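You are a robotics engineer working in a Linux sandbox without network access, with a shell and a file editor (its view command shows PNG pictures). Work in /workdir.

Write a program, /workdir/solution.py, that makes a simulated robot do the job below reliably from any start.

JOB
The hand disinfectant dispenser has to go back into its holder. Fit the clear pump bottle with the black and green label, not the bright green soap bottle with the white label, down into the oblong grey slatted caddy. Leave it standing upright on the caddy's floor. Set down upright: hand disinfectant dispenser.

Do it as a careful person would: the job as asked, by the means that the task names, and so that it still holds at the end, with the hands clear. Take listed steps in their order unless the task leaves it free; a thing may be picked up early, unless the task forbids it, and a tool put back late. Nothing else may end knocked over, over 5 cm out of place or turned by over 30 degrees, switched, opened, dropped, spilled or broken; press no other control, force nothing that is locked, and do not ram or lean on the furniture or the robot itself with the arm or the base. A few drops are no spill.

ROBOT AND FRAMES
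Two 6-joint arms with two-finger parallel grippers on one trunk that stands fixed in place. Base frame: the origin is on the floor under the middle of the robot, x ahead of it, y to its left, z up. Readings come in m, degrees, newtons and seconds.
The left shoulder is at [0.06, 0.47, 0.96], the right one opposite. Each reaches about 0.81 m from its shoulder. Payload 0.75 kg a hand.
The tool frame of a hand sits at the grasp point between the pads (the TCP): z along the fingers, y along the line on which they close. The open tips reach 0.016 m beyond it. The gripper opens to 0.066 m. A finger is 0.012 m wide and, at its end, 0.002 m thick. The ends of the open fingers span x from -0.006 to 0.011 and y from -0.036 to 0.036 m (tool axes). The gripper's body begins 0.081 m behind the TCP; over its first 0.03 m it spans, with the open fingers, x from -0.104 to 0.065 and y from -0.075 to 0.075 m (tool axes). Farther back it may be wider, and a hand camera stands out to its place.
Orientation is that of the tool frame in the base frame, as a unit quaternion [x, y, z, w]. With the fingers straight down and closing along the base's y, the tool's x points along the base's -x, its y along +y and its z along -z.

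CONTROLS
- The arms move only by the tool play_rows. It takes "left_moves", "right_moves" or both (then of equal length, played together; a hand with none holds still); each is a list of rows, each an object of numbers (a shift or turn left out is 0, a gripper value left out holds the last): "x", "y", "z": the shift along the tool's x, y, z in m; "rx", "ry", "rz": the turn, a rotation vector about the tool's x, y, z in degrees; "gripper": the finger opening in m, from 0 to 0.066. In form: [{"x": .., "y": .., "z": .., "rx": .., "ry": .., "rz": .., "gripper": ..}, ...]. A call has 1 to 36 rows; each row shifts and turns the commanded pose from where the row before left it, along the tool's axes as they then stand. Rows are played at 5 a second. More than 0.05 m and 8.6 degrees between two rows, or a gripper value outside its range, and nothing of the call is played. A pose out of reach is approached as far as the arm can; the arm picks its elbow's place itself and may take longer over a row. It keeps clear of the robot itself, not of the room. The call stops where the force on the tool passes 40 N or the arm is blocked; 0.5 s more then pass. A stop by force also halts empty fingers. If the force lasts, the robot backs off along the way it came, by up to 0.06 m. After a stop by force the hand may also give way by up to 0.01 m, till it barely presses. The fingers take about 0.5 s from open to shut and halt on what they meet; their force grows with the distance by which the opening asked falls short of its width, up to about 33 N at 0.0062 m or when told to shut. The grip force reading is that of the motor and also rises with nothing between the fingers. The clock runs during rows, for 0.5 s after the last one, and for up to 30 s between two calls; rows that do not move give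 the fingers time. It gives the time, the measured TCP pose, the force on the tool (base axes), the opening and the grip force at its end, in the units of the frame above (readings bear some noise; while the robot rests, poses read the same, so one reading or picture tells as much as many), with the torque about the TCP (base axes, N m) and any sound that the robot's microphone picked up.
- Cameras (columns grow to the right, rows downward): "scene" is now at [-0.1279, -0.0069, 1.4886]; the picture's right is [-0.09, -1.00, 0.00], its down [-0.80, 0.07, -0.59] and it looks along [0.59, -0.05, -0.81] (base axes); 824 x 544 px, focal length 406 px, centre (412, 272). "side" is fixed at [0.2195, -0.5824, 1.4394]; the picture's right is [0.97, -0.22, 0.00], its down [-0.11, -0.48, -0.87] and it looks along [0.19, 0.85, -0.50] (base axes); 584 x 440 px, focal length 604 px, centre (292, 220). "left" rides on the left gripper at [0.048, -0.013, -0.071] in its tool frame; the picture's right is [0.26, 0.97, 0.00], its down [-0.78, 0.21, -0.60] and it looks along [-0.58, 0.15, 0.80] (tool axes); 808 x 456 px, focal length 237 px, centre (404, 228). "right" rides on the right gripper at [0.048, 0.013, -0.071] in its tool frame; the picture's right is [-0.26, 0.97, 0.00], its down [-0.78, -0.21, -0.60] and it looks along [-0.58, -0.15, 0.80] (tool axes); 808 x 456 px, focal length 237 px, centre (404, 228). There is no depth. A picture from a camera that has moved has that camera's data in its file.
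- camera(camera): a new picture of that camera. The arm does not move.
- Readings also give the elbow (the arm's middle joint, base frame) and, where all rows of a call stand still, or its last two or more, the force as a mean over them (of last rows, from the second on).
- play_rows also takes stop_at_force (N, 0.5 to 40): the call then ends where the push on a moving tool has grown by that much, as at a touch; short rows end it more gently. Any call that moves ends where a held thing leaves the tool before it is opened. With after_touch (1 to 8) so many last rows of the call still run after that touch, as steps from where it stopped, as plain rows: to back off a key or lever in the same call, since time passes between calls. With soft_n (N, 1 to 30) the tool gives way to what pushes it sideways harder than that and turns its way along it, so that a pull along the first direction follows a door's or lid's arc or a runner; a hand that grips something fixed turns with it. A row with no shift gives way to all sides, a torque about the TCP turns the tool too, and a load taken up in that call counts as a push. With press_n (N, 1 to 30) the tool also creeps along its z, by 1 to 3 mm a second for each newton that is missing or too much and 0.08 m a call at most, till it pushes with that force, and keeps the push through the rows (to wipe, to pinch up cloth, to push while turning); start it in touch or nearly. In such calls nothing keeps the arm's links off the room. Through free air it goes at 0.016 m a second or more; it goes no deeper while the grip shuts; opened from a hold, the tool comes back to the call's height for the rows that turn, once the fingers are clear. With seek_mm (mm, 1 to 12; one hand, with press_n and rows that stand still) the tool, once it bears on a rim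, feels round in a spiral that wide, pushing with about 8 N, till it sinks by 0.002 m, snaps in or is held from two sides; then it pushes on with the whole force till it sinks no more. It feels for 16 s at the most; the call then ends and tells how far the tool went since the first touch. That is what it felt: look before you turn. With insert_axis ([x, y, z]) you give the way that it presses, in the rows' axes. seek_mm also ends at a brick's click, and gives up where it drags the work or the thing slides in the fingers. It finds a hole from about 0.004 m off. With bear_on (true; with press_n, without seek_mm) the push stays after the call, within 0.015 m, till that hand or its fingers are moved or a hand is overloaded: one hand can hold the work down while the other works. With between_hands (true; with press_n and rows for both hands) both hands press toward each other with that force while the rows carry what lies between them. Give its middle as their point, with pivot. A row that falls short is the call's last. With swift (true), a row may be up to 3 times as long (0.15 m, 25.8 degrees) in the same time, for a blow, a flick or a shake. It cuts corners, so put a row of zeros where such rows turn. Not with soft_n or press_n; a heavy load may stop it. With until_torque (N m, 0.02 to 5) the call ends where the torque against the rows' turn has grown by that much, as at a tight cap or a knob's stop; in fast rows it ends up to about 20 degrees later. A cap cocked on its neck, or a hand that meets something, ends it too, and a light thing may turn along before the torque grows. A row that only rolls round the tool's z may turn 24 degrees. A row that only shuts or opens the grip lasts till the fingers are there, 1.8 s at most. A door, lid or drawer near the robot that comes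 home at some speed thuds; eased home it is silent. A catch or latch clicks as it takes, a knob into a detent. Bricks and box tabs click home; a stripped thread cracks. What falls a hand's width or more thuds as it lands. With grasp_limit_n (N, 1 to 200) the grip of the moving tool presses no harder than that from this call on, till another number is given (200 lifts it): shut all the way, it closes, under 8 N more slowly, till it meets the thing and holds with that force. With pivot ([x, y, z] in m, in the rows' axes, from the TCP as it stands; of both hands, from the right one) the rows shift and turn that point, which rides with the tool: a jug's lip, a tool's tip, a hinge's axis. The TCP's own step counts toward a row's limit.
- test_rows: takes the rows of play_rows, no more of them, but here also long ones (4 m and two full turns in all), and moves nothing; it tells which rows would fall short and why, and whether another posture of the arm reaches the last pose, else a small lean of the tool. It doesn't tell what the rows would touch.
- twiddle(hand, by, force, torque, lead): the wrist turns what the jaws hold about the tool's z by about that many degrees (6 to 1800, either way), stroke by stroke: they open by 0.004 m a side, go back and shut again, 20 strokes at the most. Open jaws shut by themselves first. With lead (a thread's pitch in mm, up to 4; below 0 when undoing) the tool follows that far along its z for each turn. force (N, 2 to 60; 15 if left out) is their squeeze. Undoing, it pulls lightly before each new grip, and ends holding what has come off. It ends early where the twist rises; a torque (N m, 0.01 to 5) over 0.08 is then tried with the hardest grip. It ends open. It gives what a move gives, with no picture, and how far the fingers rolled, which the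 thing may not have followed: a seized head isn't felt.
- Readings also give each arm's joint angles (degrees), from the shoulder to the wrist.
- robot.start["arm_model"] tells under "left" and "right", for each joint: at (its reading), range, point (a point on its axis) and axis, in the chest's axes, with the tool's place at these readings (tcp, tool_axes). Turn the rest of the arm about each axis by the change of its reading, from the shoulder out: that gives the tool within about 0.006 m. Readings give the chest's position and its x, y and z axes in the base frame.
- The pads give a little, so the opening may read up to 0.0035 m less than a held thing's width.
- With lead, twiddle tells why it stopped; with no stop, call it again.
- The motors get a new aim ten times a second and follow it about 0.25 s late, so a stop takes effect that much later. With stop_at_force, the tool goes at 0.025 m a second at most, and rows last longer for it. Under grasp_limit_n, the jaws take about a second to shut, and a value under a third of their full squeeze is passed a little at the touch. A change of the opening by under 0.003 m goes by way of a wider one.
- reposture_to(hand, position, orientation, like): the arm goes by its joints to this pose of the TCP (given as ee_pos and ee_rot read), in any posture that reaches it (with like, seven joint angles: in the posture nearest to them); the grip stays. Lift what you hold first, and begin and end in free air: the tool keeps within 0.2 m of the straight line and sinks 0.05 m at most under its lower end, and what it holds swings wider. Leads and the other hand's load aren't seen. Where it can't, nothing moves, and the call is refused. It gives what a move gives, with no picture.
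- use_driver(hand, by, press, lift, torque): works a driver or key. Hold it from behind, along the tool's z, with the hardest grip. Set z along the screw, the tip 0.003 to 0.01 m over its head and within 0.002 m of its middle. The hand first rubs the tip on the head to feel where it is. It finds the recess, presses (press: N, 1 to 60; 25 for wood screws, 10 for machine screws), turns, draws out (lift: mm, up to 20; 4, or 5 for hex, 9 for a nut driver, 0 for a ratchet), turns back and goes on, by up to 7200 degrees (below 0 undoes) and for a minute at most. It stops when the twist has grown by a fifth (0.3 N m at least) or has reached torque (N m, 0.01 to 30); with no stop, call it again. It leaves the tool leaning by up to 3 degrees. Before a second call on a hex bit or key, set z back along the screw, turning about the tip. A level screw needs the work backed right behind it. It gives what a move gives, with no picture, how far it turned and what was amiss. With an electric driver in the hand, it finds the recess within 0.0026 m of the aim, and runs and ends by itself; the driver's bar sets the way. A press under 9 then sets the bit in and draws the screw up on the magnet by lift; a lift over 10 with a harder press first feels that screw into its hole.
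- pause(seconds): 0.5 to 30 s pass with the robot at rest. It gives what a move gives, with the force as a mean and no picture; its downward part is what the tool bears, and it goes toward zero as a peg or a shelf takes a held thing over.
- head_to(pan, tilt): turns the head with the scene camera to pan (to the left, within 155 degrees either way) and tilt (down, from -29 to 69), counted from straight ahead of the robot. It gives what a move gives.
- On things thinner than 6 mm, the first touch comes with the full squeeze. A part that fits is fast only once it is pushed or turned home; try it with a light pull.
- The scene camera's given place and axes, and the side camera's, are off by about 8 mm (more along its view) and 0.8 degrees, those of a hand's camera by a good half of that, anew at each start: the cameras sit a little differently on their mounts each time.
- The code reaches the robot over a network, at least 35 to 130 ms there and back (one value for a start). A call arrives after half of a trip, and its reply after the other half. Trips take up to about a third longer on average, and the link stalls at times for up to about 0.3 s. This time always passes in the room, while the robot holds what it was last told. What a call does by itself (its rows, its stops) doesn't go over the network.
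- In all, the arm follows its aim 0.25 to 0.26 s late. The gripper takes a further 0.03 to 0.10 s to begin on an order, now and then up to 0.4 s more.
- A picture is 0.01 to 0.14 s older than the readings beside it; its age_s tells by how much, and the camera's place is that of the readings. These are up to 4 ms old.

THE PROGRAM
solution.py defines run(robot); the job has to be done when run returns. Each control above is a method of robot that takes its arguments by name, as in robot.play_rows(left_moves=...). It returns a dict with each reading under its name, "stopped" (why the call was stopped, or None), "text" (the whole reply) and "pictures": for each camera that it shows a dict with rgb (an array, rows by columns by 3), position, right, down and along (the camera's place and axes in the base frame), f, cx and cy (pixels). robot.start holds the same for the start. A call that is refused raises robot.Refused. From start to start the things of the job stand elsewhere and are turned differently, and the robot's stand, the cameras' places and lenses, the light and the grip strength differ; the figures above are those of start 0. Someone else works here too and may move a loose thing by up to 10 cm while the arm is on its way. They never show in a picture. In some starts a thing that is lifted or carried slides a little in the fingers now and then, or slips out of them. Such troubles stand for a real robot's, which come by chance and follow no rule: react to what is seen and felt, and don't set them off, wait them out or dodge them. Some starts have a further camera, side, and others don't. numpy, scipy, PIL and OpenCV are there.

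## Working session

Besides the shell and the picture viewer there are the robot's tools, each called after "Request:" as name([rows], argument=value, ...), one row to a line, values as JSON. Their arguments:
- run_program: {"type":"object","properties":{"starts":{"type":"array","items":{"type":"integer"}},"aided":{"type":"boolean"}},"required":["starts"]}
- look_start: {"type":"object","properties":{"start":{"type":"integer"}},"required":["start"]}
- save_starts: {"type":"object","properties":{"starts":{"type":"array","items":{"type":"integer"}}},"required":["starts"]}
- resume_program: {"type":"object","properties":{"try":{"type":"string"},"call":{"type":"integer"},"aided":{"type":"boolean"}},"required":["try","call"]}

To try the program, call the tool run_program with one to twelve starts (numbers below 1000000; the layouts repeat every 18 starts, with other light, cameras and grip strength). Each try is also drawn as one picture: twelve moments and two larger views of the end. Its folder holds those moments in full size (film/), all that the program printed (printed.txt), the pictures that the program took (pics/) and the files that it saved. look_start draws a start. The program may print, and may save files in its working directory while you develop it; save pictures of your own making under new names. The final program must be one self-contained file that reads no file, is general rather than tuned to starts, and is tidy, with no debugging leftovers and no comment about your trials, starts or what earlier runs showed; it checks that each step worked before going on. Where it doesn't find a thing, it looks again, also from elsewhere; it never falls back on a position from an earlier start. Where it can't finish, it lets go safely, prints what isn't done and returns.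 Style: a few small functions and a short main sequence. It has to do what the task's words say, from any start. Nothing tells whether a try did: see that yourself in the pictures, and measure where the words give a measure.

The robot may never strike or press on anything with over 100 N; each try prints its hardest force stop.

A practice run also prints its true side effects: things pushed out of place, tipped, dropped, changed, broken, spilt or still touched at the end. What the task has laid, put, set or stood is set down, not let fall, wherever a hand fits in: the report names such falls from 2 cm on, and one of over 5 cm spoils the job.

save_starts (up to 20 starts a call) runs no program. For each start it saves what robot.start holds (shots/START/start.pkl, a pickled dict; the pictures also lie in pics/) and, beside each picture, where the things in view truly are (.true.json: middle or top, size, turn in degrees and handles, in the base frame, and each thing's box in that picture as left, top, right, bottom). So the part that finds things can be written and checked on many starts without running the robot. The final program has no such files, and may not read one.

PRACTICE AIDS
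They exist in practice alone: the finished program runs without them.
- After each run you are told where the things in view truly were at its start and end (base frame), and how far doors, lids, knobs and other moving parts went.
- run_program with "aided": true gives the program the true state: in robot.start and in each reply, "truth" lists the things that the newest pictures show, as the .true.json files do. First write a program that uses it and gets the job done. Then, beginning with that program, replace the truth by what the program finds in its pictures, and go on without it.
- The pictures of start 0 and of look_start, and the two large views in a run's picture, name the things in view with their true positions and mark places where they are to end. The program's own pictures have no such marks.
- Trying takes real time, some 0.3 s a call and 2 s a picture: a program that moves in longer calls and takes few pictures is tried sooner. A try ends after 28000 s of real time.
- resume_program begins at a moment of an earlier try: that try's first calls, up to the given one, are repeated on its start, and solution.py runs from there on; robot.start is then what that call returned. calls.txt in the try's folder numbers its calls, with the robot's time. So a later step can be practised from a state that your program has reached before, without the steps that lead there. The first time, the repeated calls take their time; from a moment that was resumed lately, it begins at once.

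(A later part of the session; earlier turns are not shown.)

View /workdir/pics/a.png

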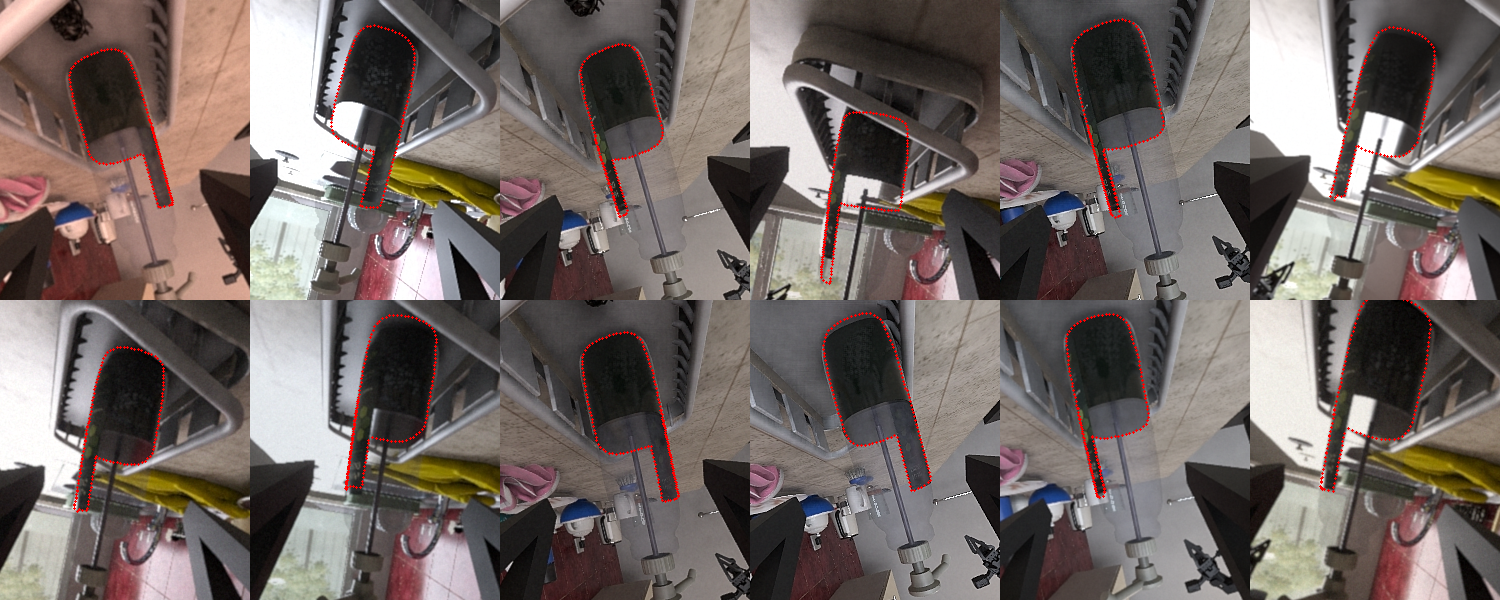

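```bash
cd /workdir && cat core.py && cat devtail.py && cat brief.sh
```

```text
"""Stand the hand disinfectant dispenser upright in the grey caddy.

Things are found by fitting their outlines to the pictures. A pose is
[x, y, z, yaw, lean, lean] in metres and degrees, taken at the middle of the foot.
"""
from collections import namedtuple
from functools import partial
from heapq import nlargest
from itertools import product
from operator import itemgetter

import cv2
import numpy as np
from scipy.ndimage import map_coordinates
from scipy.optimize import least_squares
from scipy.spatial.transform import Rotation, Slerp

UP = np.array([0.0, 0.0, 1.0])
COUNTER, CADDY_FLOOR, CADDY_RIM = 0.9, 0.907, 0.949
GRIP = 0.081                    # height of the grip over the bottle's foot
CARRY = CADDY_RIM + 0.113       # height of the hand while it carries the bottle
OPEN = 0.066
LINK, HAND, REACH = 0.303, 0.2, 0.595

Plan = namedtuple("Plan", "arm heading pitch spot end_heading into_caddy")


class Trouble(Exception):
    """A step did not go as it should."""


# ---------------------------------------------------------------- shapes

def wrap(angle):
    return (angle + 180) % 360 - 180


def ahead(heading):
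    return np.array([np.cos(np.radians(heading)), np.sin(np.radians(heading)), 0.0])


def facing(heading, pitch):
    """Tool orientation with the fingers pitched down and closing level."""
    return Rotation.from_euler("ZY", [heading, 90 + pitch], degrees=True)


def at_height(point, z):
    return np.array([point[0], point[1], z])


def level(direction):
    return at_height(direction, 0) / np.linalg.norm(direction[:2])


def axes_of(pose):
    return Rotation.from_euler("ZXY", pose[3:], degrees=True).as_matrix()


def to_base(points, pose):
    return points @ axes_of(pose).T + pose[:3]


def to_local(point, pose):
    return (point[:3] - pose[:3]) @ axes_of(pose)


def oval(a, b, z, power=2.0):
    turn = (np.arange(40) + 0.5) * np.pi / 20
    c, s = np.cos(turn), np.sin(turn)
    r = (abs(c) ** power + abs(s) ** power) ** (-1 / power)
    return np.stack([a * r * c, b * r * s, np.full(40, z)], -1)


def oblong(a, b, z, slope=0.0, corner=0.016):
    points = oval(corner, corner, z)
    points += np.sign(points) * [a - corner, b - corner, 0]
    return points + slope * points[:, 1:2] * UP


def bottle_shape():
    """The bottle's dark parts, each convex: the liquid and strips of the label."""
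    liquid = [oval(0.0345 * k, 0.023 * k, z, 2.8) for k, z in ((0.92, -0.001), (1, 0.016), (1, 0.048))]
    x = np.array([-0.032, -0.025, -0.012, 0.004, 0.018])
    y = -0.0235 * (1 - abs(x / 0.035) ** 2.8) ** (1 / 2.8)
    label = [np.array([[x[j] * k, y[j] * k, z] for j in (i, i + 1) for k, z in ((1, 0.04), (0.97, 0.096))])
             for i in range(4)]
    return [np.concatenate(liquid)] + label


BOTTLE = bottle_shape()
CADDY = [np.concatenate([oblong(0.1025, 0.051, 0.035, -0.2), oblong(0.1, 0.049, 0.016), oblong(0.096, 0.047, 0)])]
RIM = [oblong(0.098, 0.047, 0.036, -0.21)]
FINGERTIPS = [np.array([[9, 33, 16], [-1, 33, 16], [9, 34, 16], [-6.6, 33, -12], [13, 33, -12], [15, 45.4, -12]])
              * [0.001, 0.001 * side, 0.001] for side in (1, -1)]


# ---------------------------------------------------------------- seeing

def sample(image, pixels):
    return map_coordinates(image, [pixels[..., 1], pixels[..., 0]], order=1, mode="nearest")


def edge_cue(image, pixels, steps):
    return sample(image, pixels - steps) - sample(image, pixels + steps)


def line_cue(image, pixels, steps):
    steps = 3 * steps / np.linalg.norm(steps, axis=-1, keepdims=True)
    return sample(image, pixels) - np.maximum(sample(image, pixels - steps), sample(image, pixels + steps))


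class View:
    """A picture with its camera."""

    def __init__(self, picture):
        self.rgb = cv2.GaussianBlur(np.asarray(picture["rgb"], np.float32), (0, 0), 0.8)
        self.position = np.array(picture["position"], float)
        self.axes = np.array([picture["right"], picture["down"], picture["along"]], float)
        self.f, self.centre = picture["f"], np.array([picture["cx"], picture["cy"]]) - 0.5

    def project(self, points):
        local = (points - self.position) @ self.axes.T
        return self.centre + self.f * local[..., :2] / np.maximum(local[..., 2:], 0.01)

    def scale(self, pose):
        return self.f / np.linalg.norm(pose[:3] - self.position)

    def colours(self, points):
        return np.stack([sample(self.rgb[..., c], self.project(points)) for c in range(3)], -1)

    def balanced(self, near, radius):
        """Red, green and blue as shares of the counter's colour around a place."""
        around = np.concatenate([oval(r, r, 0) for r in (radius, 0.8 * radius)]) + near[:3]
        return np.moveaxis((self.rgb + 3) / (np.median(self.colours(around), 0) + 3), -1, 0)

    def dark_edges(self, near, radius=0.075):
        """Cue for the edge of what is black or green, as the bottle is."""
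        red, green, blue = self.balanced(near, radius)
        tone = np.minimum((red + blue) / 2, red + blue - green)
        return partial(edge_cue, -np.log(np.maximum(tone, 0.33) + 0.25) / 0.35)

    def grey_edges(self, near):
        """Cue for the edge of what is bluer than the beige counter, as the caddy is."""
        red, _, blue = self.balanced(near, 0.15)
        return partial(edge_cue, np.clip(np.log((blue + 0.05) / (red + 0.05)) / 0.12, 0, 1.2))

    def bright_lines(self):
        """Cue for a thin light line, as the caddy's rim is."""
        return partial(line_cue, np.log(self.rgb[..., 2] + 20) / 0.1)


def look(robot, camera):
    return View(robot.camera(camera=camera)["pictures"][camera])


def outline(view, shape, pose, count=90):
    """Points of a shape that lie on its outline in a view, and their outward directions there."""
    pixels = [view.project(to_base(part, pose)).astype(np.float32) for part in shape]
    corners = [cv2.convexHull(p, returnPoints=False)[:, 0] for p in pixels]
    hulls = [p[c] for p, c in zip(pixels, corners)]
    gap = max(cv2.arcLength(hull, True) for hull in hulls) / count
    points, normals = [], []
    for part, corner, hull in zip(shape, corners, hulls):
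        sides = np.roll(hull, -1, 0) - hull
        ends = np.r_[0, np.cumsum(np.linalg.norm(sides, axis=1))]
        for along in np.arange(gap / 2, ends[-1], gap):
            i = np.searchsorted(ends, along) - 1
            length = ends[i + 1] - ends[i]
            share, normal = (along - ends[i]) / length, np.array([sides[i, 1], -sides[i, 0]]) / length
            beside = tuple(map(float, hull[i] + share * sides[i] + 0.5 * normal))
            if all(cv2.pointPolygonTest(other, beside, False) < 0 for other in hulls):
                points.append((1 - share) * part[corner[i]] + share * part[corner[(i + 1) % len(corner)]])
                normals.append(normal)
    return np.array(points), np.array(normals)


def contrast(cue, pixels, steps):
    """How well an outline matches: 1 where all of it is a clear edge."""
    return np.clip(cue(pixels, steps), -0.3, 1).mean(-1)


def best(scored):
    return max(scored, key=itemgetter(0))


def search(view, cue, shape, pose, radius, step=0.005, heights=(0,)):
    """Shift a shape over a grid; gives the best match and its pose."""
    points, normals = outline(view, shape, pose, 40)
    span = np.arange(-radius, radius + step / 2, step)
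    shifts = np.array(list(product(span, span, heights)))
    pixels = view.project(to_base(points, pose) + shifts[:, None])
    matches = contrast(cue, pixels, 0.9 * step * view.scale(pose) * normals)
    return matches.max(), pose + np.r_[shifts[matches.argmax()], 0, 0, 0]


def nearest_edges(cue, pixels, normals, reach):
    """The strongest edge across the outline at each of its points, and how clear it is."""
    steps = np.arange(-reach, reach + 0.01, 0.25)
    lines = pixels[:, None] + steps[:, None] * normals[:, None]
    slopes = cue(lines, normals[:, None])
    peak = (slopes * (1 - 0.3 * (steps / reach) ** 2)).argmax(1)
    weights = np.clip(slopes[np.arange(len(peak)), peak] / 0.4, 0, 1) * (abs(steps[peak]) < reach - 0.3)
    return pixels + steps[peak, None] * normals, weights


def fit(view, cue, shape, pose, spread, reaches=(0.008, 0.006, 0.004, 0.003, 0.003)):
    """Draw a shape's outline onto the edges near it; spread tells how unsure each number of the pose is."""
    first, moves = pose, np.diag(spread)[np.flatnonzero(spread)]
    change = np.zeros(len(moves))
    for reach in np.maximum(2.5, np.array(reaches) * view.scale(pose)):
        points, normals = outline(view, shape, pose)
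        edges, weights = nearest_edges(cue, view.project(to_base(points, pose)), normals, reach)

        def misfit(trial):
            off = ((view.project(to_base(points, first + trial @ moves)) - edges) * normals).sum(1)
            return np.r_[0.7 * weights * off / (1 + (3 * off / reach) ** 2) ** 0.375, trial]

        change = least_squares(misfit, change, method="lm").x
        pose = first + change @ moves
    points, normals = outline(view, shape, pose)
    return contrast(cue, view.project(to_base(points, pose)), max(1.5, 0.003 * view.scale(pose)) * normals), pose


def find_caddy(view):
    """The caddy is sought by its tint and known by its rim."""
    tint, rim = view.grey_edges(np.array([0.48, 0.0, COUNTER])), view.bright_lines()
    guesses = [search(view, tint, CADDY, np.array([x, y, COUNTER, yaw, 0, 0]), 0.12, 0.008)
               for x, y, yaw in product((0.36, 0.58), (-0.3, -0.06, 0.18), range(42, 139, 12))]
    _, rough = best(search(view, rim, RIM, guess + [0, 0, 0, turn, 0, 0], 0.018, 0.002)
                    for (_, guess), turn in product(nlargest(6, guesses, itemgetter(0)), (-4, 0, 4)))
    match, pose = fit(view, rim, RIM, rough, [0.02, 0.02, 0, 15, 0, 0], (0.005, 0.004, 0.004))
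    return pose if match > 0.42 else None


def find_bottle(view, caddy):
    """The upright bottle, on the counter or in the caddy."""
    cue = view.dark_edges(np.array([0.45, 0.1, COUNTER]), 0.14)
    _, rough = best(search(view, cue, BOTTLE, np.array([x, y, COUNTER, yaw, 0, 0]), 0.12, 0.008)
                    for x, y, yaw in product((0.34, 0.58), (-0.3, -0.06, 0.18, 0.42), range(0, 360, 45)))
    cue = view.dark_edges(rough)
    foot = at_height(rough, CADDY_FLOOR if gap_to(caddy, rough) < 0 else COUNTER)
    guesses = [search(view, cue, BOTTLE, np.r_[foot, yaw, 0, 0], 0.03)[1] for yaw in range(0, 360, 30)]
    match, pose = best(fit(view, cue, BOTTLE, guess, [0.02, 0.02, 0, 40, 0, 0]) for guess in guesses)
    return pose if match > 0.62 else None


def gap_to(caddy, point):
    """Level distance from the caddy's outline; below zero inside it."""
    beyond = abs(to_local(point, caddy)[:2]) - [0.103, 0.052]
    return np.linalg.norm(np.maximum(beyond, 0)) + min(beyond.max(), 0)


def is_bare(view, pose, a, b):
    """Whether an oval of a surface is all of one colour."""
    rings = [oval(a * k, b * k, 0, 3) for k in np.arange(0.1, 1.05, 0.1)]
    colours = view.colours(to_base(np.concatenate(rings), pose)) + 3
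    return abs(np.log(colours / np.median(colours, 0))).max() < 0.42


def stands_in(caddy, bottle):
    return bool(np.all(abs(to_local(bottle, caddy)[:2]) < [0.055, 0.018]))


# ---------------------------------------------------------------- moving

class Arm:
    """One arm: keeps its commanded pose, its last readings and its camera's true place."""

    def __init__(self, robot, name):
        self.robot, self.name, self.reply = robot, name, robot.start
        self.side = 1 if name == "left" else -1
        self.shoulder = np.add(robot.start["chest position"], robot.start["arm_model"][name]["point"][1])
        self.aim, self.aim_turn = self.position(), self.turn()
        self.camera_error = (0, np.zeros(6))
        self.misses = 0

    def position(self):
        return np.array(self.reply[self.name + "_ee_pos"])

    def turn(self):
        return Rotation.from_quat(self.reply[self.name + "_ee_rot"])

    def width(self):
        return self.reply[self.name + "_width"]

    def wrist(self, position, turn):
        return position - HAND * turn.apply(UP) - self.shoulder

    def slopes(self, position, turn):
        """How steeply the upper arm and the forearm rise in a pose, in radians."""
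        wrist = self.wrist(position, turn)
        span = np.linalg.norm(wrist)
        return np.arcsin(wrist[2] / span) + np.array([1, -1]) * np.arccos(min(span / (2 * LINK), 1))

    def ease(self, position, turn):
        """1 for a comfortable pose, less near the arm's limits, below 0 beyond them."""
        wrist, rise = self.wrist(position, turn), self.slopes(position, turn)[1]
        span = np.linalg.norm(wrist)
        if not 0.18 < span < REACH:
            return -1
        forearm = np.cos(rise) * level(wrist) + np.sin(rise) * UP
        bend = np.degrees(np.arccos(np.clip(forearm @ turn.apply(UP), -1, 1)))
        return min((REACH - span) / 0.04, (115 - bend) / 25, bend / 25, 1)

    def play(self, rows):
        for i in range(0, len(rows), 36):
            self.reply = self.robot.play_rows(**{self.name + "_moves": rows[i:i + 36]})
            if self.reply["stopped"]:
                self.aim, self.aim_turn = self.position(), self.turn()
                raise Trouble(self.reply["stopped"])

    def row_to(self, position, turn):
        """The row that takes the commanded pose there, drawn in where the arm is too short."""
        wrist = self.wrist(position, turn)
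        excess = 1 - np.sqrt(0.6 ** 2 - wrist[2] ** 2) / np.linalg.norm(wrist[:2])
        position = position - max(0, excess) * at_height(wrist, 0)
        back = self.aim_turn.inv()
        numbers = np.r_[back.apply(position - self.aim), (back * turn).as_rotvec(degrees=True)]
        self.aim, self.aim_turn = position, turn
        return dict(zip(("x", "y", "z", "rx", "ry", "rz"), numbers.tolist()))

    def move(self, position, turn=None, step=0.035):
        start, turn = self.aim, self.aim_turn if turn is None else turn
        angle = np.degrees((self.aim_turn.inv() * turn).magnitude())
        count = 1 + int(max(np.linalg.norm(position - start) / step, angle / 7))
        turns = Slerp([0, count], Rotation.concatenate([self.aim_turn, turn]))
        self.play([self.row_to(start + (position - start) * i / count, turns(i)) for i in range(1, count + 1)])

    def hover(self, position, turn):
        """Move slowly, aiming as much higher as the hand will sag; it sags most while the upper arm rises."""
        sag = self.aim[2] - self.position()[2]
        rise = self.slopes(position + sag * UP, turn)[0] - self.slopes(self.aim, self.aim_turn)[0]
        self.move(position + np.clip(sag + rise / 2, min(sag, 0.008), max(sag, 0.02)) * UP, turn, step=0.018)

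    def lower_to_touch(self):
        """Go down in short steps till the hand no longer follows."""
        while self.position()[2] > COUNTER + 0.05:
            before = self.position()[2]
            self.move(at_height(self.aim, min(self.aim[2], before + 0.006) - 0.01), step=0.006)
< truncated lines 341-383 >
...   if ease > 0:
            yield ease - (35 - pitch) / 25 - abs(skew) / 12, arm, heading, pitch


def plans_into_caddy(arms, bottle, caddy, spots):
    for merit, arm, heading, pitch in grasps([arm for arm in arms if arm.misses < 2] or arms, bottle, (35, 30), (0,)):
        for spot, slant in product(spots, (0, 5, 10, 15)):
            end_heading = caddy[3] - 90 - arm.side * (90 - slant)
            ease = ease_at(arm, spot, end_heading, pitch)
            if ease > 0.1 and abs(end_heading - heading) < 170:
                cost = slant / 30 + 5 * np.linalg.norm(spot - spots[0])
                yield merit + min(ease, 0.7) - cost, Plan(arm, heading, pitch, spot, end_heading, True)


def plans_via_counter(arms, view, bottle, caddy, spots):
    """Ways to stand the bottle on bare counter so that an arm can take it on into the caddy."""
    stops = [np.array([x, y, COUNTER]) for x in np.linspace(bottle[0], caddy[0] - 0.06, 3)
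             for y in caddy[1] + np.arange(0.15, 0.46, 0.05)]
    stops = [stop for stop in stops if gap_to(caddy, stop) > 0.08 and is_bare(view, np.r_[stop, 0, 0, 0], 0.06, 0.06)]
    ways = list(grasps(arms, bottle, (35, 30, 25), (0, -10, 10, -20, 20)))
    for stop, end_heading in product(stops, range(-90, 91, 15)):
        onward = [merit for merit, _ in plans_into_caddy(arms, np.r_[stop, end_heading, 0, 0], caddy, spots)]
        for merit, arm, heading, pitch in ways if onward else ():
            ease = ease_at(arm, stop, end_heading, pitch)
            if ease > 0 and abs(end_heading - heading) < 170:
                cost = np.linalg.norm(stop - bottle[:3]) + abs(end_heading - heading) / 500
                yield merit + ease + max(onward) - cost, Plan(arm, heading, pitch, stop, end_heading, False)


def choose_plan(arms, view, bottle, caddy):
    middle, *others = [to_base(np.array([along, 0, CADDY_FLOOR - COUNTER]), caddy) for along in (0, 0.012, -0.012, 0.025)]
    in_sight = 0.008 * ahead(caddy[3] - 90)
    spots = [spot for spot in others if is_bare(view, np.r_[spot + in_sight, caddy[3:]], 0.048, 0.01)] + [middle]
    plans = list(plans_into_caddy(arms, bottle, caddy, spots)) or list(plans_via_counter(arms, view, bottle, caddy, spots))
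    if not plans:
        raise Trouble("no arm reaches the bottle")
    return best(plans)[1]


# ---------------------------------------------------------------- the steps

def survey(robot):
    """Find the caddy and the bottle, looking in other directions if need be."""
    for pan, tilt in ((3, 45), (25, 50), (-20, 50)):
        robot.head_to(pan=pan, tilt=tilt)
        view = look(robot, "scene")
        caddy = find_caddy(view)
        bottle = None if caddy is None else find_bottle(view, caddy)
        if bottle is not None:
            return view, bottle, caddy
    raise Trouble("the caddy is not in sight" if caddy is None else "no upright bottle is in sight")


def sight_from_hand(arm, expected, leeway):
    """The bottle's pose as the hand's camera sees it."""
    view = arm.look()
    cue = view.dark_edges(expected)
    _, rough = search(view, cue, BOTTLE, np.r_[expected[:4], 0, 0], leeway, heights=(-0.008, 0, 0.008))
    match, pose = fit(view, cue, BOTTLE, rough, [0.03, 0.03, 0.012, 8, 3, 2])
    if match < 0.4 or abs(pose[3] - expected[3]) > 22:
        raise Trouble("the bottle is not where it was seen")
    return pose


def sight_from_head(view, expected):
    """Where the head camera sees the foot of the held bottle, taking its height as known."""
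    cue = view.dark_edges(expected)
    match, pose = fit(view, cue, BOTTLE, search(view, cue, BOTTLE, expected, 0.05)[1], [0.02, 0.02, 0, 4, 2, 5])
    return pose[:3] if match > 0.5 else None


class Transfer:
    """One go at taking the bottle to the spot of a plan."""

    def __init__(self, robot, plan, bottle, caddy):
        self.robot, self.plan, self.arm, self.bottle, self.caddy = robot, plan, plan.arm, bottle, caddy
        self.spot, self.end_heading, self.skew = plan.spot, plan.end_heading, plan.heading - bottle[3]
        self.width = None           # the fingers' opening on the bottle's body
        self.to_foot = None         # from the hand's reading to where the head camera has the bottle's foot
        self.way = []               # the poses passed with the bottle in hand

    def approach(self):
        """Close in on the bottle, looking again at each stage, till it is between the fingers."""
        arm, bottle, pitch = self.arm, self.bottle, self.plan.pitch

        def grip_point(back=0.0, up=0.0):
            return at_height(to_base(0.06 * UP, bottle), self.bottle[2] + GRIP + up) - back * ahead(bottle[3] + self.skew)

        for back, up, steep, leeway in ((0.1, 0.145, 60, 0.06), (0.085, 0.03, pitch + 7, 0.035), (0.048, 0.012, pitch + 3, 0.02)):
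            for _ in range(3):
                arm.move(grip_point(back, up), facing(bottle[3] + self.skew, steep))
                bottle = sight_from_hand(arm, bottle, leeway)
                if up > 0.1 or abs((grip_point() - arm.position()) @ ahead(bottle[3] + self.skew + 90)) < back / 7:
                    break
        arm.move(grip_point(-0.003), facing(bottle[3] + self.skew, pitch), step=0.012)
        if arm.position()[2] < arm.aim[2] - 0.008:
            arm.move(arm.aim + 0.008 * UP)

    def grip(self):
        arm = self.arm
        arm.grip(0)
        if not 0.041 < arm.width() < 0.059:
            raise Trouble("the fingers did not close on the bottle's body")
        expected = np.r_[arm.position()[:2], self.bottle[2:]]
        if np.linalg.norm(expected - self.bottle) < 0.04:
            expected = self.bottle
        foot = sight_from_head(self.follow_caddy()[0], expected)
        self.to_foot = (expected[:3] if foot is None else foot) - arm.position()
        self.width, self.way = arm.width(), [(at_height(arm.aim, CARRY), arm.aim_turn)]

    def holds(self):
        return self.width is not None and self.arm.width() > 0.005

    def holds_well(self):
        return self.arm.width() > min(self.width, 0.0475) - 0.0025

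    def follow_caddy(self):
        """Look from the head and move the spot along with the caddy; gives the view and whether it showed."""
        view = look(self.robot, "scene")
        caddy = find_caddy(view)
        if caddy is not None and self.plan.into_caddy:
            self.spot = to_base(to_local(self.spot, self.caddy), caddy)
            self.end_heading += caddy[3] - self.caddy[3]
        self.caddy = self.caddy if caddy is None else caddy
        return view, caddy is not None

    def carry_to(self, place):
        """Go there in short legs, feeling after each that the bottle is still held."""
        start, turn = self.way[-1]
        end = at_height(place, CARRY)
        turns = Slerp([0, 1], Rotation.concatenate([turn, facing(self.end_heading, self.plan.pitch)]))
        for share in np.linspace(0, 1, 2 + int(np.linalg.norm(end - start) / 0.055))[len(self.way) > 1:]:
            self.way.append((start + share * (end - start), turns(share)))
            self.arm.hover(*self.way[-1])
            if not self.holds_well():
                raise Trouble("the bottle slid in the fingers")

    def miss(self, why):
        """Trouble at the caddy counts against the arm, so that the other gets its turn."""
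        self.arm.misses += 1
        return Trouble(why)

    def locate_foot(self):
        """The held bottle's foot. Its depth in the head camera's view is unsure, so the arm's reckoning counts too."""
        view, caddy_seen = self.follow_caddy()
        reckoned = self.arm.position() + self.to_foot
        seen = sight_from_head(view, np.r_[reckoned, self.end_heading - self.skew, 0, 0])
        if seen is None or not caddy_seen:
            raise self.miss("the bottle is not seen over the caddy")
        ray = (seen - view.position) / np.linalg.norm(seen - view.position)
        return seen + np.clip((reckoned - seen) @ ray, -0.015, 0.018) * ray

    def centre(self):
        """Shift the bottle till it is seen over its spot; gives how far its foot hangs under the hand."""
        arm = self.arm
        for _ in range(5):
            to_foot = self.locate_foot() - arm.position()
            along, across, _ = (self.spot - to_foot - arm.aim) @ axes_of(self.caddy)
            if abs(along) < 0.014 and abs(across) < 0.004:
                return -to_foot[2]
            self.carry_to(arm.aim + axes_of(self.caddy) @ [along * (abs(along) > 0.012), across, 0])
        raise self.miss("the bottle does not come over the caddy")

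    def set_down(self):
        arm, hang = self.arm, self.centre() if self.plan.into_caddy else -self.to_foot[2]
        arm.move(at_height(arm.aim, CADDY_RIM + hang), step=0.01)
        arm.lower_to_touch()
        if self.plan.into_caddy and arm.position()[2] - hang > CADDY_FLOOR + 0.024 and self.holds_well():
            raise self.miss("the bottle stopped short of the caddy's floor")

    def put_back(self):
        """Stand the bottle on the last clear place of its way, or in the caddy if it has slid into it."""
        arm = self.arm
        clear = [stage for stage in self.way if gap_to(self.caddy, stage[0]) > 0.055]
        place, turn = (self.way[:1] + clear)[-1]
        if self.holds_well():
            arm.hover(at_height(arm.aim, CARRY + 0.01), arm.aim_turn)
        elif gap_to(self.caddy, (self.way[-2][0] + self.way[-1][0]) / 2 + self.to_foot) < 0:
            place, turn = self.caddy[:3] - self.to_foot + 0.02 * ahead(self.caddy[3]), facing(self.end_heading, self.plan.pitch)
        arm.hover(at_height(place, arm.position()[2] + 0.003), turn)
        arm.lower_to_touch()

    def let_go(self):
        """Open and back away under the pump's nozzle."""
        arm = self.arm
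        if self.holds():
            arm.move(at_height(arm.aim, arm.position()[2] - 0.004))
        if arm.width() > 0.005:
            arm.grip(OPEN)
        if self.holds() and arm.position()[2] > CADDY_FLOOR + 0.11:
            arm.move(at_height(arm.aim, CADDY_FLOOR + 0.085), step=0.01)
        self.width = None
        arm.move(arm.aim + 0.01 * UP)
        arm.move(arm.aim - 0.085 * level(arm.aim_turn.apply(UP)) + 0.028 * UP, step=0.015)
        arm.look()

    def run(self):
        """Tells whether the bottle was set down in the caddy."""
        done = attempt(self.approach, self.grip, lambda: self.carry_to(self.spot - self.to_foot), self.set_down)
        if not done and self.holds():
            attempt(self.put_back) or attempt(self.arm.lower_to_touch)
        attempt(self.let_go) or self.let_go()
        self.arm.park()
        return done and self.plan.into_caddy


def attempt(*steps):
    """Take steps in turn till one goes wrong; tells whether all went well."""
    try:
        for step in steps:
            step()
    except Trouble as trouble:
        print("Trouble:", trouble)
        return False
    return True


def run(robot):
    arms = [Arm(robot, name) for name in ("left", "right")]
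    try:
        for arm in arms:
            arm.calibrate(robot.start["pictures"][arm.name])
            arm.park()
        view, bottle, caddy = survey(robot)
        for _ in range(8):
            placed = Transfer(robot, choose_plan(arms, view, bottle, caddy), bottle, caddy).run()
            view, bottle, caddy = survey(robot)
            if placed and stands_in(caddy, bottle):
                print("The dispenser stands in the caddy.")
                return
        print("Not done: the dispenser could not be set down in the caddy.")
    except (Trouble, robot.Refused) as trouble:
        print("Not done: the dispenser is not seen standing in the caddy, as", trouble)


import pickle as _pickle, inspect as _inspect, builtins as _b, time as _time
np.set_printoptions(suppress=True,linewidth=200,precision=3)
_f=None
def _say(*a):
    if _f: _b.print(*a,file=_f,flush=True)
def print(*a): _say('PRINT',*a); _b.print(*[str(x)[:70] for x in a])
class _Spy:
    def __init__(s,r):
        s._r=r; s.start=r.start; s.Refused=r.Refused; s.truth={}; s.log=[]; s.moves=[]; s.state={}
        s._note('start',{},r.start)
    def _note(s,name,kw,rep):
        t=rep.get('truth') or []
        for t in (t if isinstance(t,list) else t.get('things',[])): s.truth[t['name']+('_top' if 'top' in t else '')]=t
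        s.state={**s.state,**{k:v for k,v in rep.items() if k not in('pictures','truth','text','arm_model')}}
        s.n=s.__dict__.get('n',-1)+1
        tag=next((f.function for f in _inspect.stack(0) if f.function not in('_note','<lambda>','look','play','move','hover','follow_caddy','w','__init__','views')),'')
        if name=='play_rows':
            h='left' if 'left_moves' in kw else 'right'; a=_arms.get(h)
            s.moves.append((h,tag,a.aim.copy(),a.aim_turn.as_quat(),rep[h+'_ee_pos'],rep[h+'_ee_rot'],rep[h+'_joint angles'],a.shoulder,rep[h+'_width']))
            _say(s.n,f"{rep['time_s']}s",h[0],tag,np.array(rep[h+'_ee_pos']),'err',((np.array(rep[h+'_ee_pos'])-a.aim)*1000).round(),'F',np.round(rep[h+'_force']),'w',rep[h+'_width'])
        if rep.get('stopped'): _say('STOP',rep['stopped'])
        for l in rep['text'].split('\n'):
            if 'sound' in l or 'heard' in l: _say('SOUND',l)
        if name=='camera':
            s.log.append(dict(tag=tag,cam=kw['camera'],pic=rep['pictures'][kw['camera']],truth=dict(s.truth),state=s.state))
            b=s.truth.get('hand disinfectant bottle'); c=s.truth.get('sink caddy')
            _say(s.n,'  PIC',len(s.log)-1,kw['camera'],tag,*(('true',b['centre'],b['yaw'],b['tilt']) if b else ()),*(('caddy',c['centre'][:2],c['yaw']) if c else ()))
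        return rep
    def __getattr__(s,n):
        return lambda **kw: s._note(n,kw,getattr(s._r,n)(**kw))
_arms={}
def _trace(name,show):
    f=globals()[name]
    def w(*a,**k):
        r=f(*a,**k); show(a,r); return r
    globals()[name]=w
_run=run
def run(robot):
    global _f
    _f=open('say.txt','w'); R=_Spy(robot)
    init=Arm.__init__
    def i2(s,r,n): init(s,r,n); _arms[n]=s
    Arm.__init__=i2
    def onfit(a,r):
        k='bottle' if a[2] is BOTTLE else 'caddy' if a[2] is RIM else 'tips' if a[2] is FINGERTIPS else 'other'
        if R.log: R.log[-1].setdefault('fits',[]).append((k,r[0],r[1],a[0].position.copy()))
        if k=='bottle' and R.log[-1]['tag']!='survey': _say('     fit',round(r[0],2),r[1])
    _trace('fit',onfit)
    _trace('find_bottle',lambda a,r:_say('     bottle',r,round(max([f[1] for f in R.log[-1]['fits'] if f[0]=='bottle'],default=0),2)))
    _trace('find_caddy',lambda a,r:_say('     caddy',r))
    _trace('choose_plan',lambda a,r:_say('PLAN',r.arm.name,*[np.round(np.array(x,float),3) for x in r[1:]]))
    try: _run(R)
    finally: _pickle.dump(R.log,open('log.pkl','wb')); _pickle.dump(R.moves,open('moves.pkl','wb'))
grep -vE "park|approach|sight_from_hand|^     (caddy \[|bottle)|lower_to|let_go \[| grip \[" runs/$1/say.txt | awk '/^     fit/{if(!p)next} {p=($0~/scene/); print}' | cut -c1-125 | sed 's/  */ /g; s/F \[[^]]*\]//'
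```

```bash
cd /workdir && sed -n 290,390p core.py
```

```text
        """How steeply the upper arm and the forearm rise in a pose, in radians."""
        wrist = self.wrist(position, turn)
        span = np.linalg.norm(wrist)
        return np.arcsin(wrist[2] / span) + np.array([1, -1]) * np.arccos(min(span / (2 * LINK), 1))

    def ease(self, position, turn):
        """1 for a comfortable pose, less near the arm's limits, below 0 beyond them."""
        wrist, rise = self.wrist(position, turn), self.slopes(position, turn)[1]
        span = np.linalg.norm(wrist)
        if not 0.18 < span < REACH:
            return -1
        forearm = np.cos(rise) * level(wrist) + np.sin(rise) * UP
        bend = np.degrees(np.arccos(np.clip(forearm @ turn.apply(UP), -1, 1)))
        return min((REACH - span) / 0.04, (115 - bend) / 25, bend / 25, 1)

    def play(self, rows):
        for i in range(0, len(rows), 36):
            self.reply = self.robot.play_rows(**{self.name + "_moves": rows[i:i + 36]})
            if self.reply["stopped"]:
                self.aim, self.aim_turn = self.position(), self.turn()
                raise Trouble(self.reply["stopped"])

    def row_to(self, position, turn):
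        """The row that takes the commanded pose there, drawn in where the arm is too short."""
        wrist = self.wrist(position, turn)
        excess = 1 - np.sqrt(0.6 ** 2 - wrist[2] ** 2) / np.linalg.norm(wrist[:2])
        position = position - max(0, excess) * at_height(wrist, 0)
        back = self.aim_turn.inv()
        numbers = np.r_[back.apply(position - self.aim), (back * turn).as_rotvec(degrees=True)]
        self.aim, self.aim_turn = position, turn
        return dict(zip(("x", "y", "z", "rx", "ry", "rz"), numbers.tolist()))

    def move(self, position, turn=None, step=0.035):
        start, turn = self.aim, self.aim_turn if turn is None else turn
        angle = np.degrees((self.aim_turn.inv() * turn).magnitude())
        count = 1 + int(max(np.linalg.norm(position - start) / step, angle / 7))
        turns = Slerp([0, count], Rotation.concatenate([self.aim_turn, turn]))
        self.play([self.row_to(start + (position - start) * i / count, turns(i)) for i in range(1, count + 1)])

    def hover(self, position, turn):
        """Move slowly, aiming as much higher as the hand will sag; it sags most while the upper arm rises."""
        sag = self.aim[2] - self.position()[2]
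        rise = self.slopes(position + sag * UP, turn)[0] - self.slopes(self.aim, self.aim_turn)[0]
        self.move(position + np.clip(sag + rise / 2, min(sag, 0.008), max(sag, 0.02)) * UP, turn, step=0.018)

    def lower_to_touch(self):
        """Go down in short steps till the hand no longer follows."""
        while self.position()[2] > COUNTER + 0.05:
            before = self.position()[2]
            self.move(at_height(self.aim, min(self.aim[2], before + 0.006) - 0.01), step=0.006)
            if before - self.position()[2] < 0.005 and self.position()[2] - self.aim[2] > 0.008:
                return

    def grip(self, opening):
        self.play([{"gripper": opening}])

    def park(self):
        """Rise over the bottle's height and go aside, out of the head camera's view."""
        self.move(at_height(self.aim, max(self.aim[2], 1.15)))
        self.move(np.array([0.33, 0.55 * self.side, 1.2]), facing(0, 55))
        if self.width() < OPEN - 0.005:
            self.grip(OPEN)

    def calibrate(self, picture):
        """Tell from the open fingertips in a picture how far the hand's camera sits off its given place."""
        view = View(picture)
        cue = view.dark_edges(self.position() + self.turn().apply([0.03, 0, 0.03]), 0.01)
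        view.position = self.turn().inv().apply(view.position - self.position())
        view.axes = self.turn().inv().apply(view.axes)
        _, rough = search(view, cue, FINGERTIPS, np.zeros(6), 0.014, 0.002, np.arange(-0.009, 0.01, 0.003))
        found = fit(view, cue, FINGERTIPS, rough, [0.004, 0.004, 0.004, 0, 0, 0], (0.003, 0.002, 0.0015))
        self.camera_error = best([self.camera_error, found])

    def look(self):
        picture = self.robot.camera(camera=self.name)["pictures"][self.name]
        self.calibrate(picture)
        view = View(picture)
        view.position -= self.turn().apply(self.camera_error[1][:3])
        return view


# ---------------------------------------------------------------- planning

def ease_at(arm, place, heading, pitch, height=CARRY + 0.006):
    return arm.ease(at_height(place, height), facing(heading, pitch))


def grasps(arms, bottle, pitches, skews):
    """Ways to take the bottle across its narrow side, each with its merit."""
    for arm, end, pitch, skew in product(arms, (0, 180), pitches, skews):
        heading = wrap(bottle[3] + end + skew)
        ease = min(ease_at(arm, bottle[:3] - back * ahead(heading), heading, pitch, COUNTER + 0.11) for back in (0, 0.07))
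        if ease > 0:
            yield ease - (35 - pitch) / 25 - abs(skew) / 12, arm, heading, pitch


def plans_into_caddy(arms, bottle, caddy, spots):
    for merit, arm, heading, pitch in grasps([arm for arm in arms if arm.misses < 2] or arms, bottle, (35, 30), (0,)):
        for spot, slant in product(spots, (0, 5, 10, 15)):
            end_heading = caddy[3] - 90 - arm.side * (90 - slant)
            ease = ease_at(arm, spot, end_heading, pitch)
```

```bash
cd /workdir && ls runs | tail -30; cat ov.py data.py mont.py; cat t16.py t17.py
```

```text
006_start13
006_start14
006_start17
006_start2
006_start5
006_start6
006_start7
006_start9
007_start18
008_start19
008_start22
008_start24
008_start26
008_start28
008_start30
008_start33
008_start34
011_start30
012_start36
012_start37
012_start38
012_start39
012_start40
012_start41
012_start43
012_start45
012_start47
012_start49
012_start50
012_start53
import numpy as np,cv2,pickle,importlib,sys
from PIL import Image
import core as C
from mont import mont
def draw(e,fits=None,up=1):
    v=C.View(e['pic']); im=cv2.resize(np.asarray(e['pic']['rgb'],np.uint8),None,fx=up,fy=up,interpolation=cv2.INTER_CUBIC).copy()
    F=fits if fits is not None else e.get('fits',[])
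    for kind in ('bottle','caddy'):
        c=[f for f in F if f[0]==kind]
        if not c: continue
        f=max(c,key=lambda f:f[1]); v.position=f[3]
        if len(f)>4: v.axes=f[4]
        p,n=C.outline(v,C.BOTTLE if kind=='bottle' else C.RIM,f[2])
        for q in v.project(C.to_base(p,f[2])): cv2.circle(im,tuple(int(round((x+.5)*up-.5)) for x in q),1,(255,0,0) if kind=='bottle' else (0,0,255),-1)
    return Image.fromarray(im)
def L(r): return pickle.load(open(f'runs/{r}/log.pkl','rb'))
import pickle,glob,numpy as np
np.set_printoptions(suppress=True,linewidth=200,precision=3)
def load(pat,tags=None,cam=None):
    for d in sorted(glob.glob(f'runs/{pat}*'),key=lambda s:(s.split('_')[0],int(s.split('start')[1].split('_')[0]))):
        try: L=pickle.load(open(d+'/log.pkl','rb'))
        except Exception: continue
        for i,e in enumerate(L):
            if (tags is None or e['tag'] in tags) and (cam is None or (e['cam']=='scene')==(cam=='scene')):
                e['id']=f"{d[5:].replace('_start','/')}#{i}"; yield e
def tb(e):
    b=e['truth']['hand disinfectant bottle']; top=np.array(e['truth']['disinfectant pump']['handles'][0]); c=np.array(b['centre'])
    if b['tilt']==0: return np.array([*c[:2],b['foot_top_z'][0],b['yaw']])
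    return np.array([*(c-(top-c)*0.074/0.099),b['yaw']])
def tc(e):
    c=e['truth']['sink caddy_top']; return np.array([*c['top'][:2],0.9,c['yaw']])
def shots():
    import os
    from summ import truth
    for s in sorted(map(int,os.listdir('shots'))):
        d=pickle.load(open(f'shots/{s}/start.pkl','rb'))
        yield dict(id=f's{s}',tag='start',cam='scene',pic=d['pictures']['scene'],truth=truth(s),state=d)
import sys
from PIL import Image
def mont(fs,out,cols=2,scale=1.0,crop=None):
    ims=[Image.open(f) if isinstance(f,str) else f for f in fs]
    if crop: ims=[i.crop(crop) for i in ims]
    ims=[i.resize((int(i.width*scale),int(i.height*scale)),Image.LANCZOS) for i in ims]
    w=max(i.width for i in ims);h=max(i.height for i in ims)
    W=Image.new('RGB',(w*cols,h*((len(ims)+cols-1)//cols)))
    for k,i in enumerate(ims): W.paste(i,((k%cols)*w,(k//cols)*h))
    W.save(out)
from ov import *
from data import *
from itertools import product
E=[e for e in load('0[01][0-9]',None,'scene') if not e['id'].startswith(('002','003/2#','003/5#')) and e['id'] not in('008/30#9','008/30#10','008/30#11')]
res={}; rel=[]
for e in E:
    v=C.View(e['pic']); T=tc(e); tint,rim=v.grey_edges(np.array([0.48,0,.9])),v.bright_lines()
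    G=[C.search(v,tint,C.CADDY,np.array([x,y,.9,yaw,0,0]),0.12,0.008) for x,y,yaw in product((0.36,0.58),(-0.3,-0.06,0.18),range(42,139,12))]
    for kind,gs in (('true',[g for g in G if np.linalg.norm(g[1][:2]-T[:2])<.05]),('false',[g for g in G if np.linalg.norm(g[1][:2]-T[:2])>.15])):
        _,r=C.best(C.search(v,rim,C.RIM,g+[0,0,0,t,0,0],0.018,0.002) for (_,g),t in product(C.nlargest(3,gs,C.itemgetter(0)),(-4,0,4)))
        m,p=C.fit(v,rim,C.RIM,r,[.02,.02,0,15,0,0],(.005,.004,.004)); t=C.search(v,tint,C.CADDY,p,0,0.008)[0]
        res.setdefault((kind,e['tag']=='survey'),[]).append((m,t,m+t))
        if kind=='true' and e['tag']=='survey':
            b=C.find_bottle(v,p)
            if b is None: print('none',e['id']); continue
            B=tb(e); rel.append([B[3],*(1000*(b[:2]-p[:2]-B[:2]+T[:2])),B[2]>.904])
for k,r in res.items(): print(k,len(r),np.percentile(r,[0,2,50,98,100],axis=0).T.round(2).tolist())
rel=np.array(rel)
for inc in (0,1):
  for lo in range(-180,180,90):
    r=rel[(rel[:,0]>=lo-45*inc)&(rel[:,0]<lo+90-45*inc)&(rel[:,3]==inc)]
    if len(r): print(inc,lo,len(r),r[:,1:3].mean(0),r[:,1:3].std(0))
from ov import *
from data import *
print('grip')
for e in load('01',['grip']):
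    f=[f for f in e['fits'] if f[0]=='bottle'][0]; c=[f for f in e['fits'] if f[0]=='caddy'][0]
    print(e['id'][4:],'%.2f'%f[1],((f[2][:2]-c[2][:2]-tb(e)[:2]+tc(e)[:2])*1000).round(),'%.2f'%c[1],end='; ')
print('\nlet_go'); ims=[]
from scipy.spatial.transform import Rotation as R
for e in load('01',['let_go']):
    B=tb(e)
    if B[2]<.904: continue
    v=C.View(e['pic']); ex=np.r_[B,0,0]; cue=v.dark_edges(ex)
    m,p=C.fit(v,cue,C.BOTTLE,C.search(v,cue,C.BOTTLE,ex,.025,heights=(-.008,0,.008))[1],[.03,.03,.012,8,10,2])
    print(e['id'][4:],'%.2f'%m,((p-ex)*[1000,1000,1000,1,1,1]).round(),end='; ')
    ims.append(draw(e,[('bottle',m,p,v.position)]).crop((280,0,530,300)))
mont(ims[:12],'pics/a.png',6,1)
```

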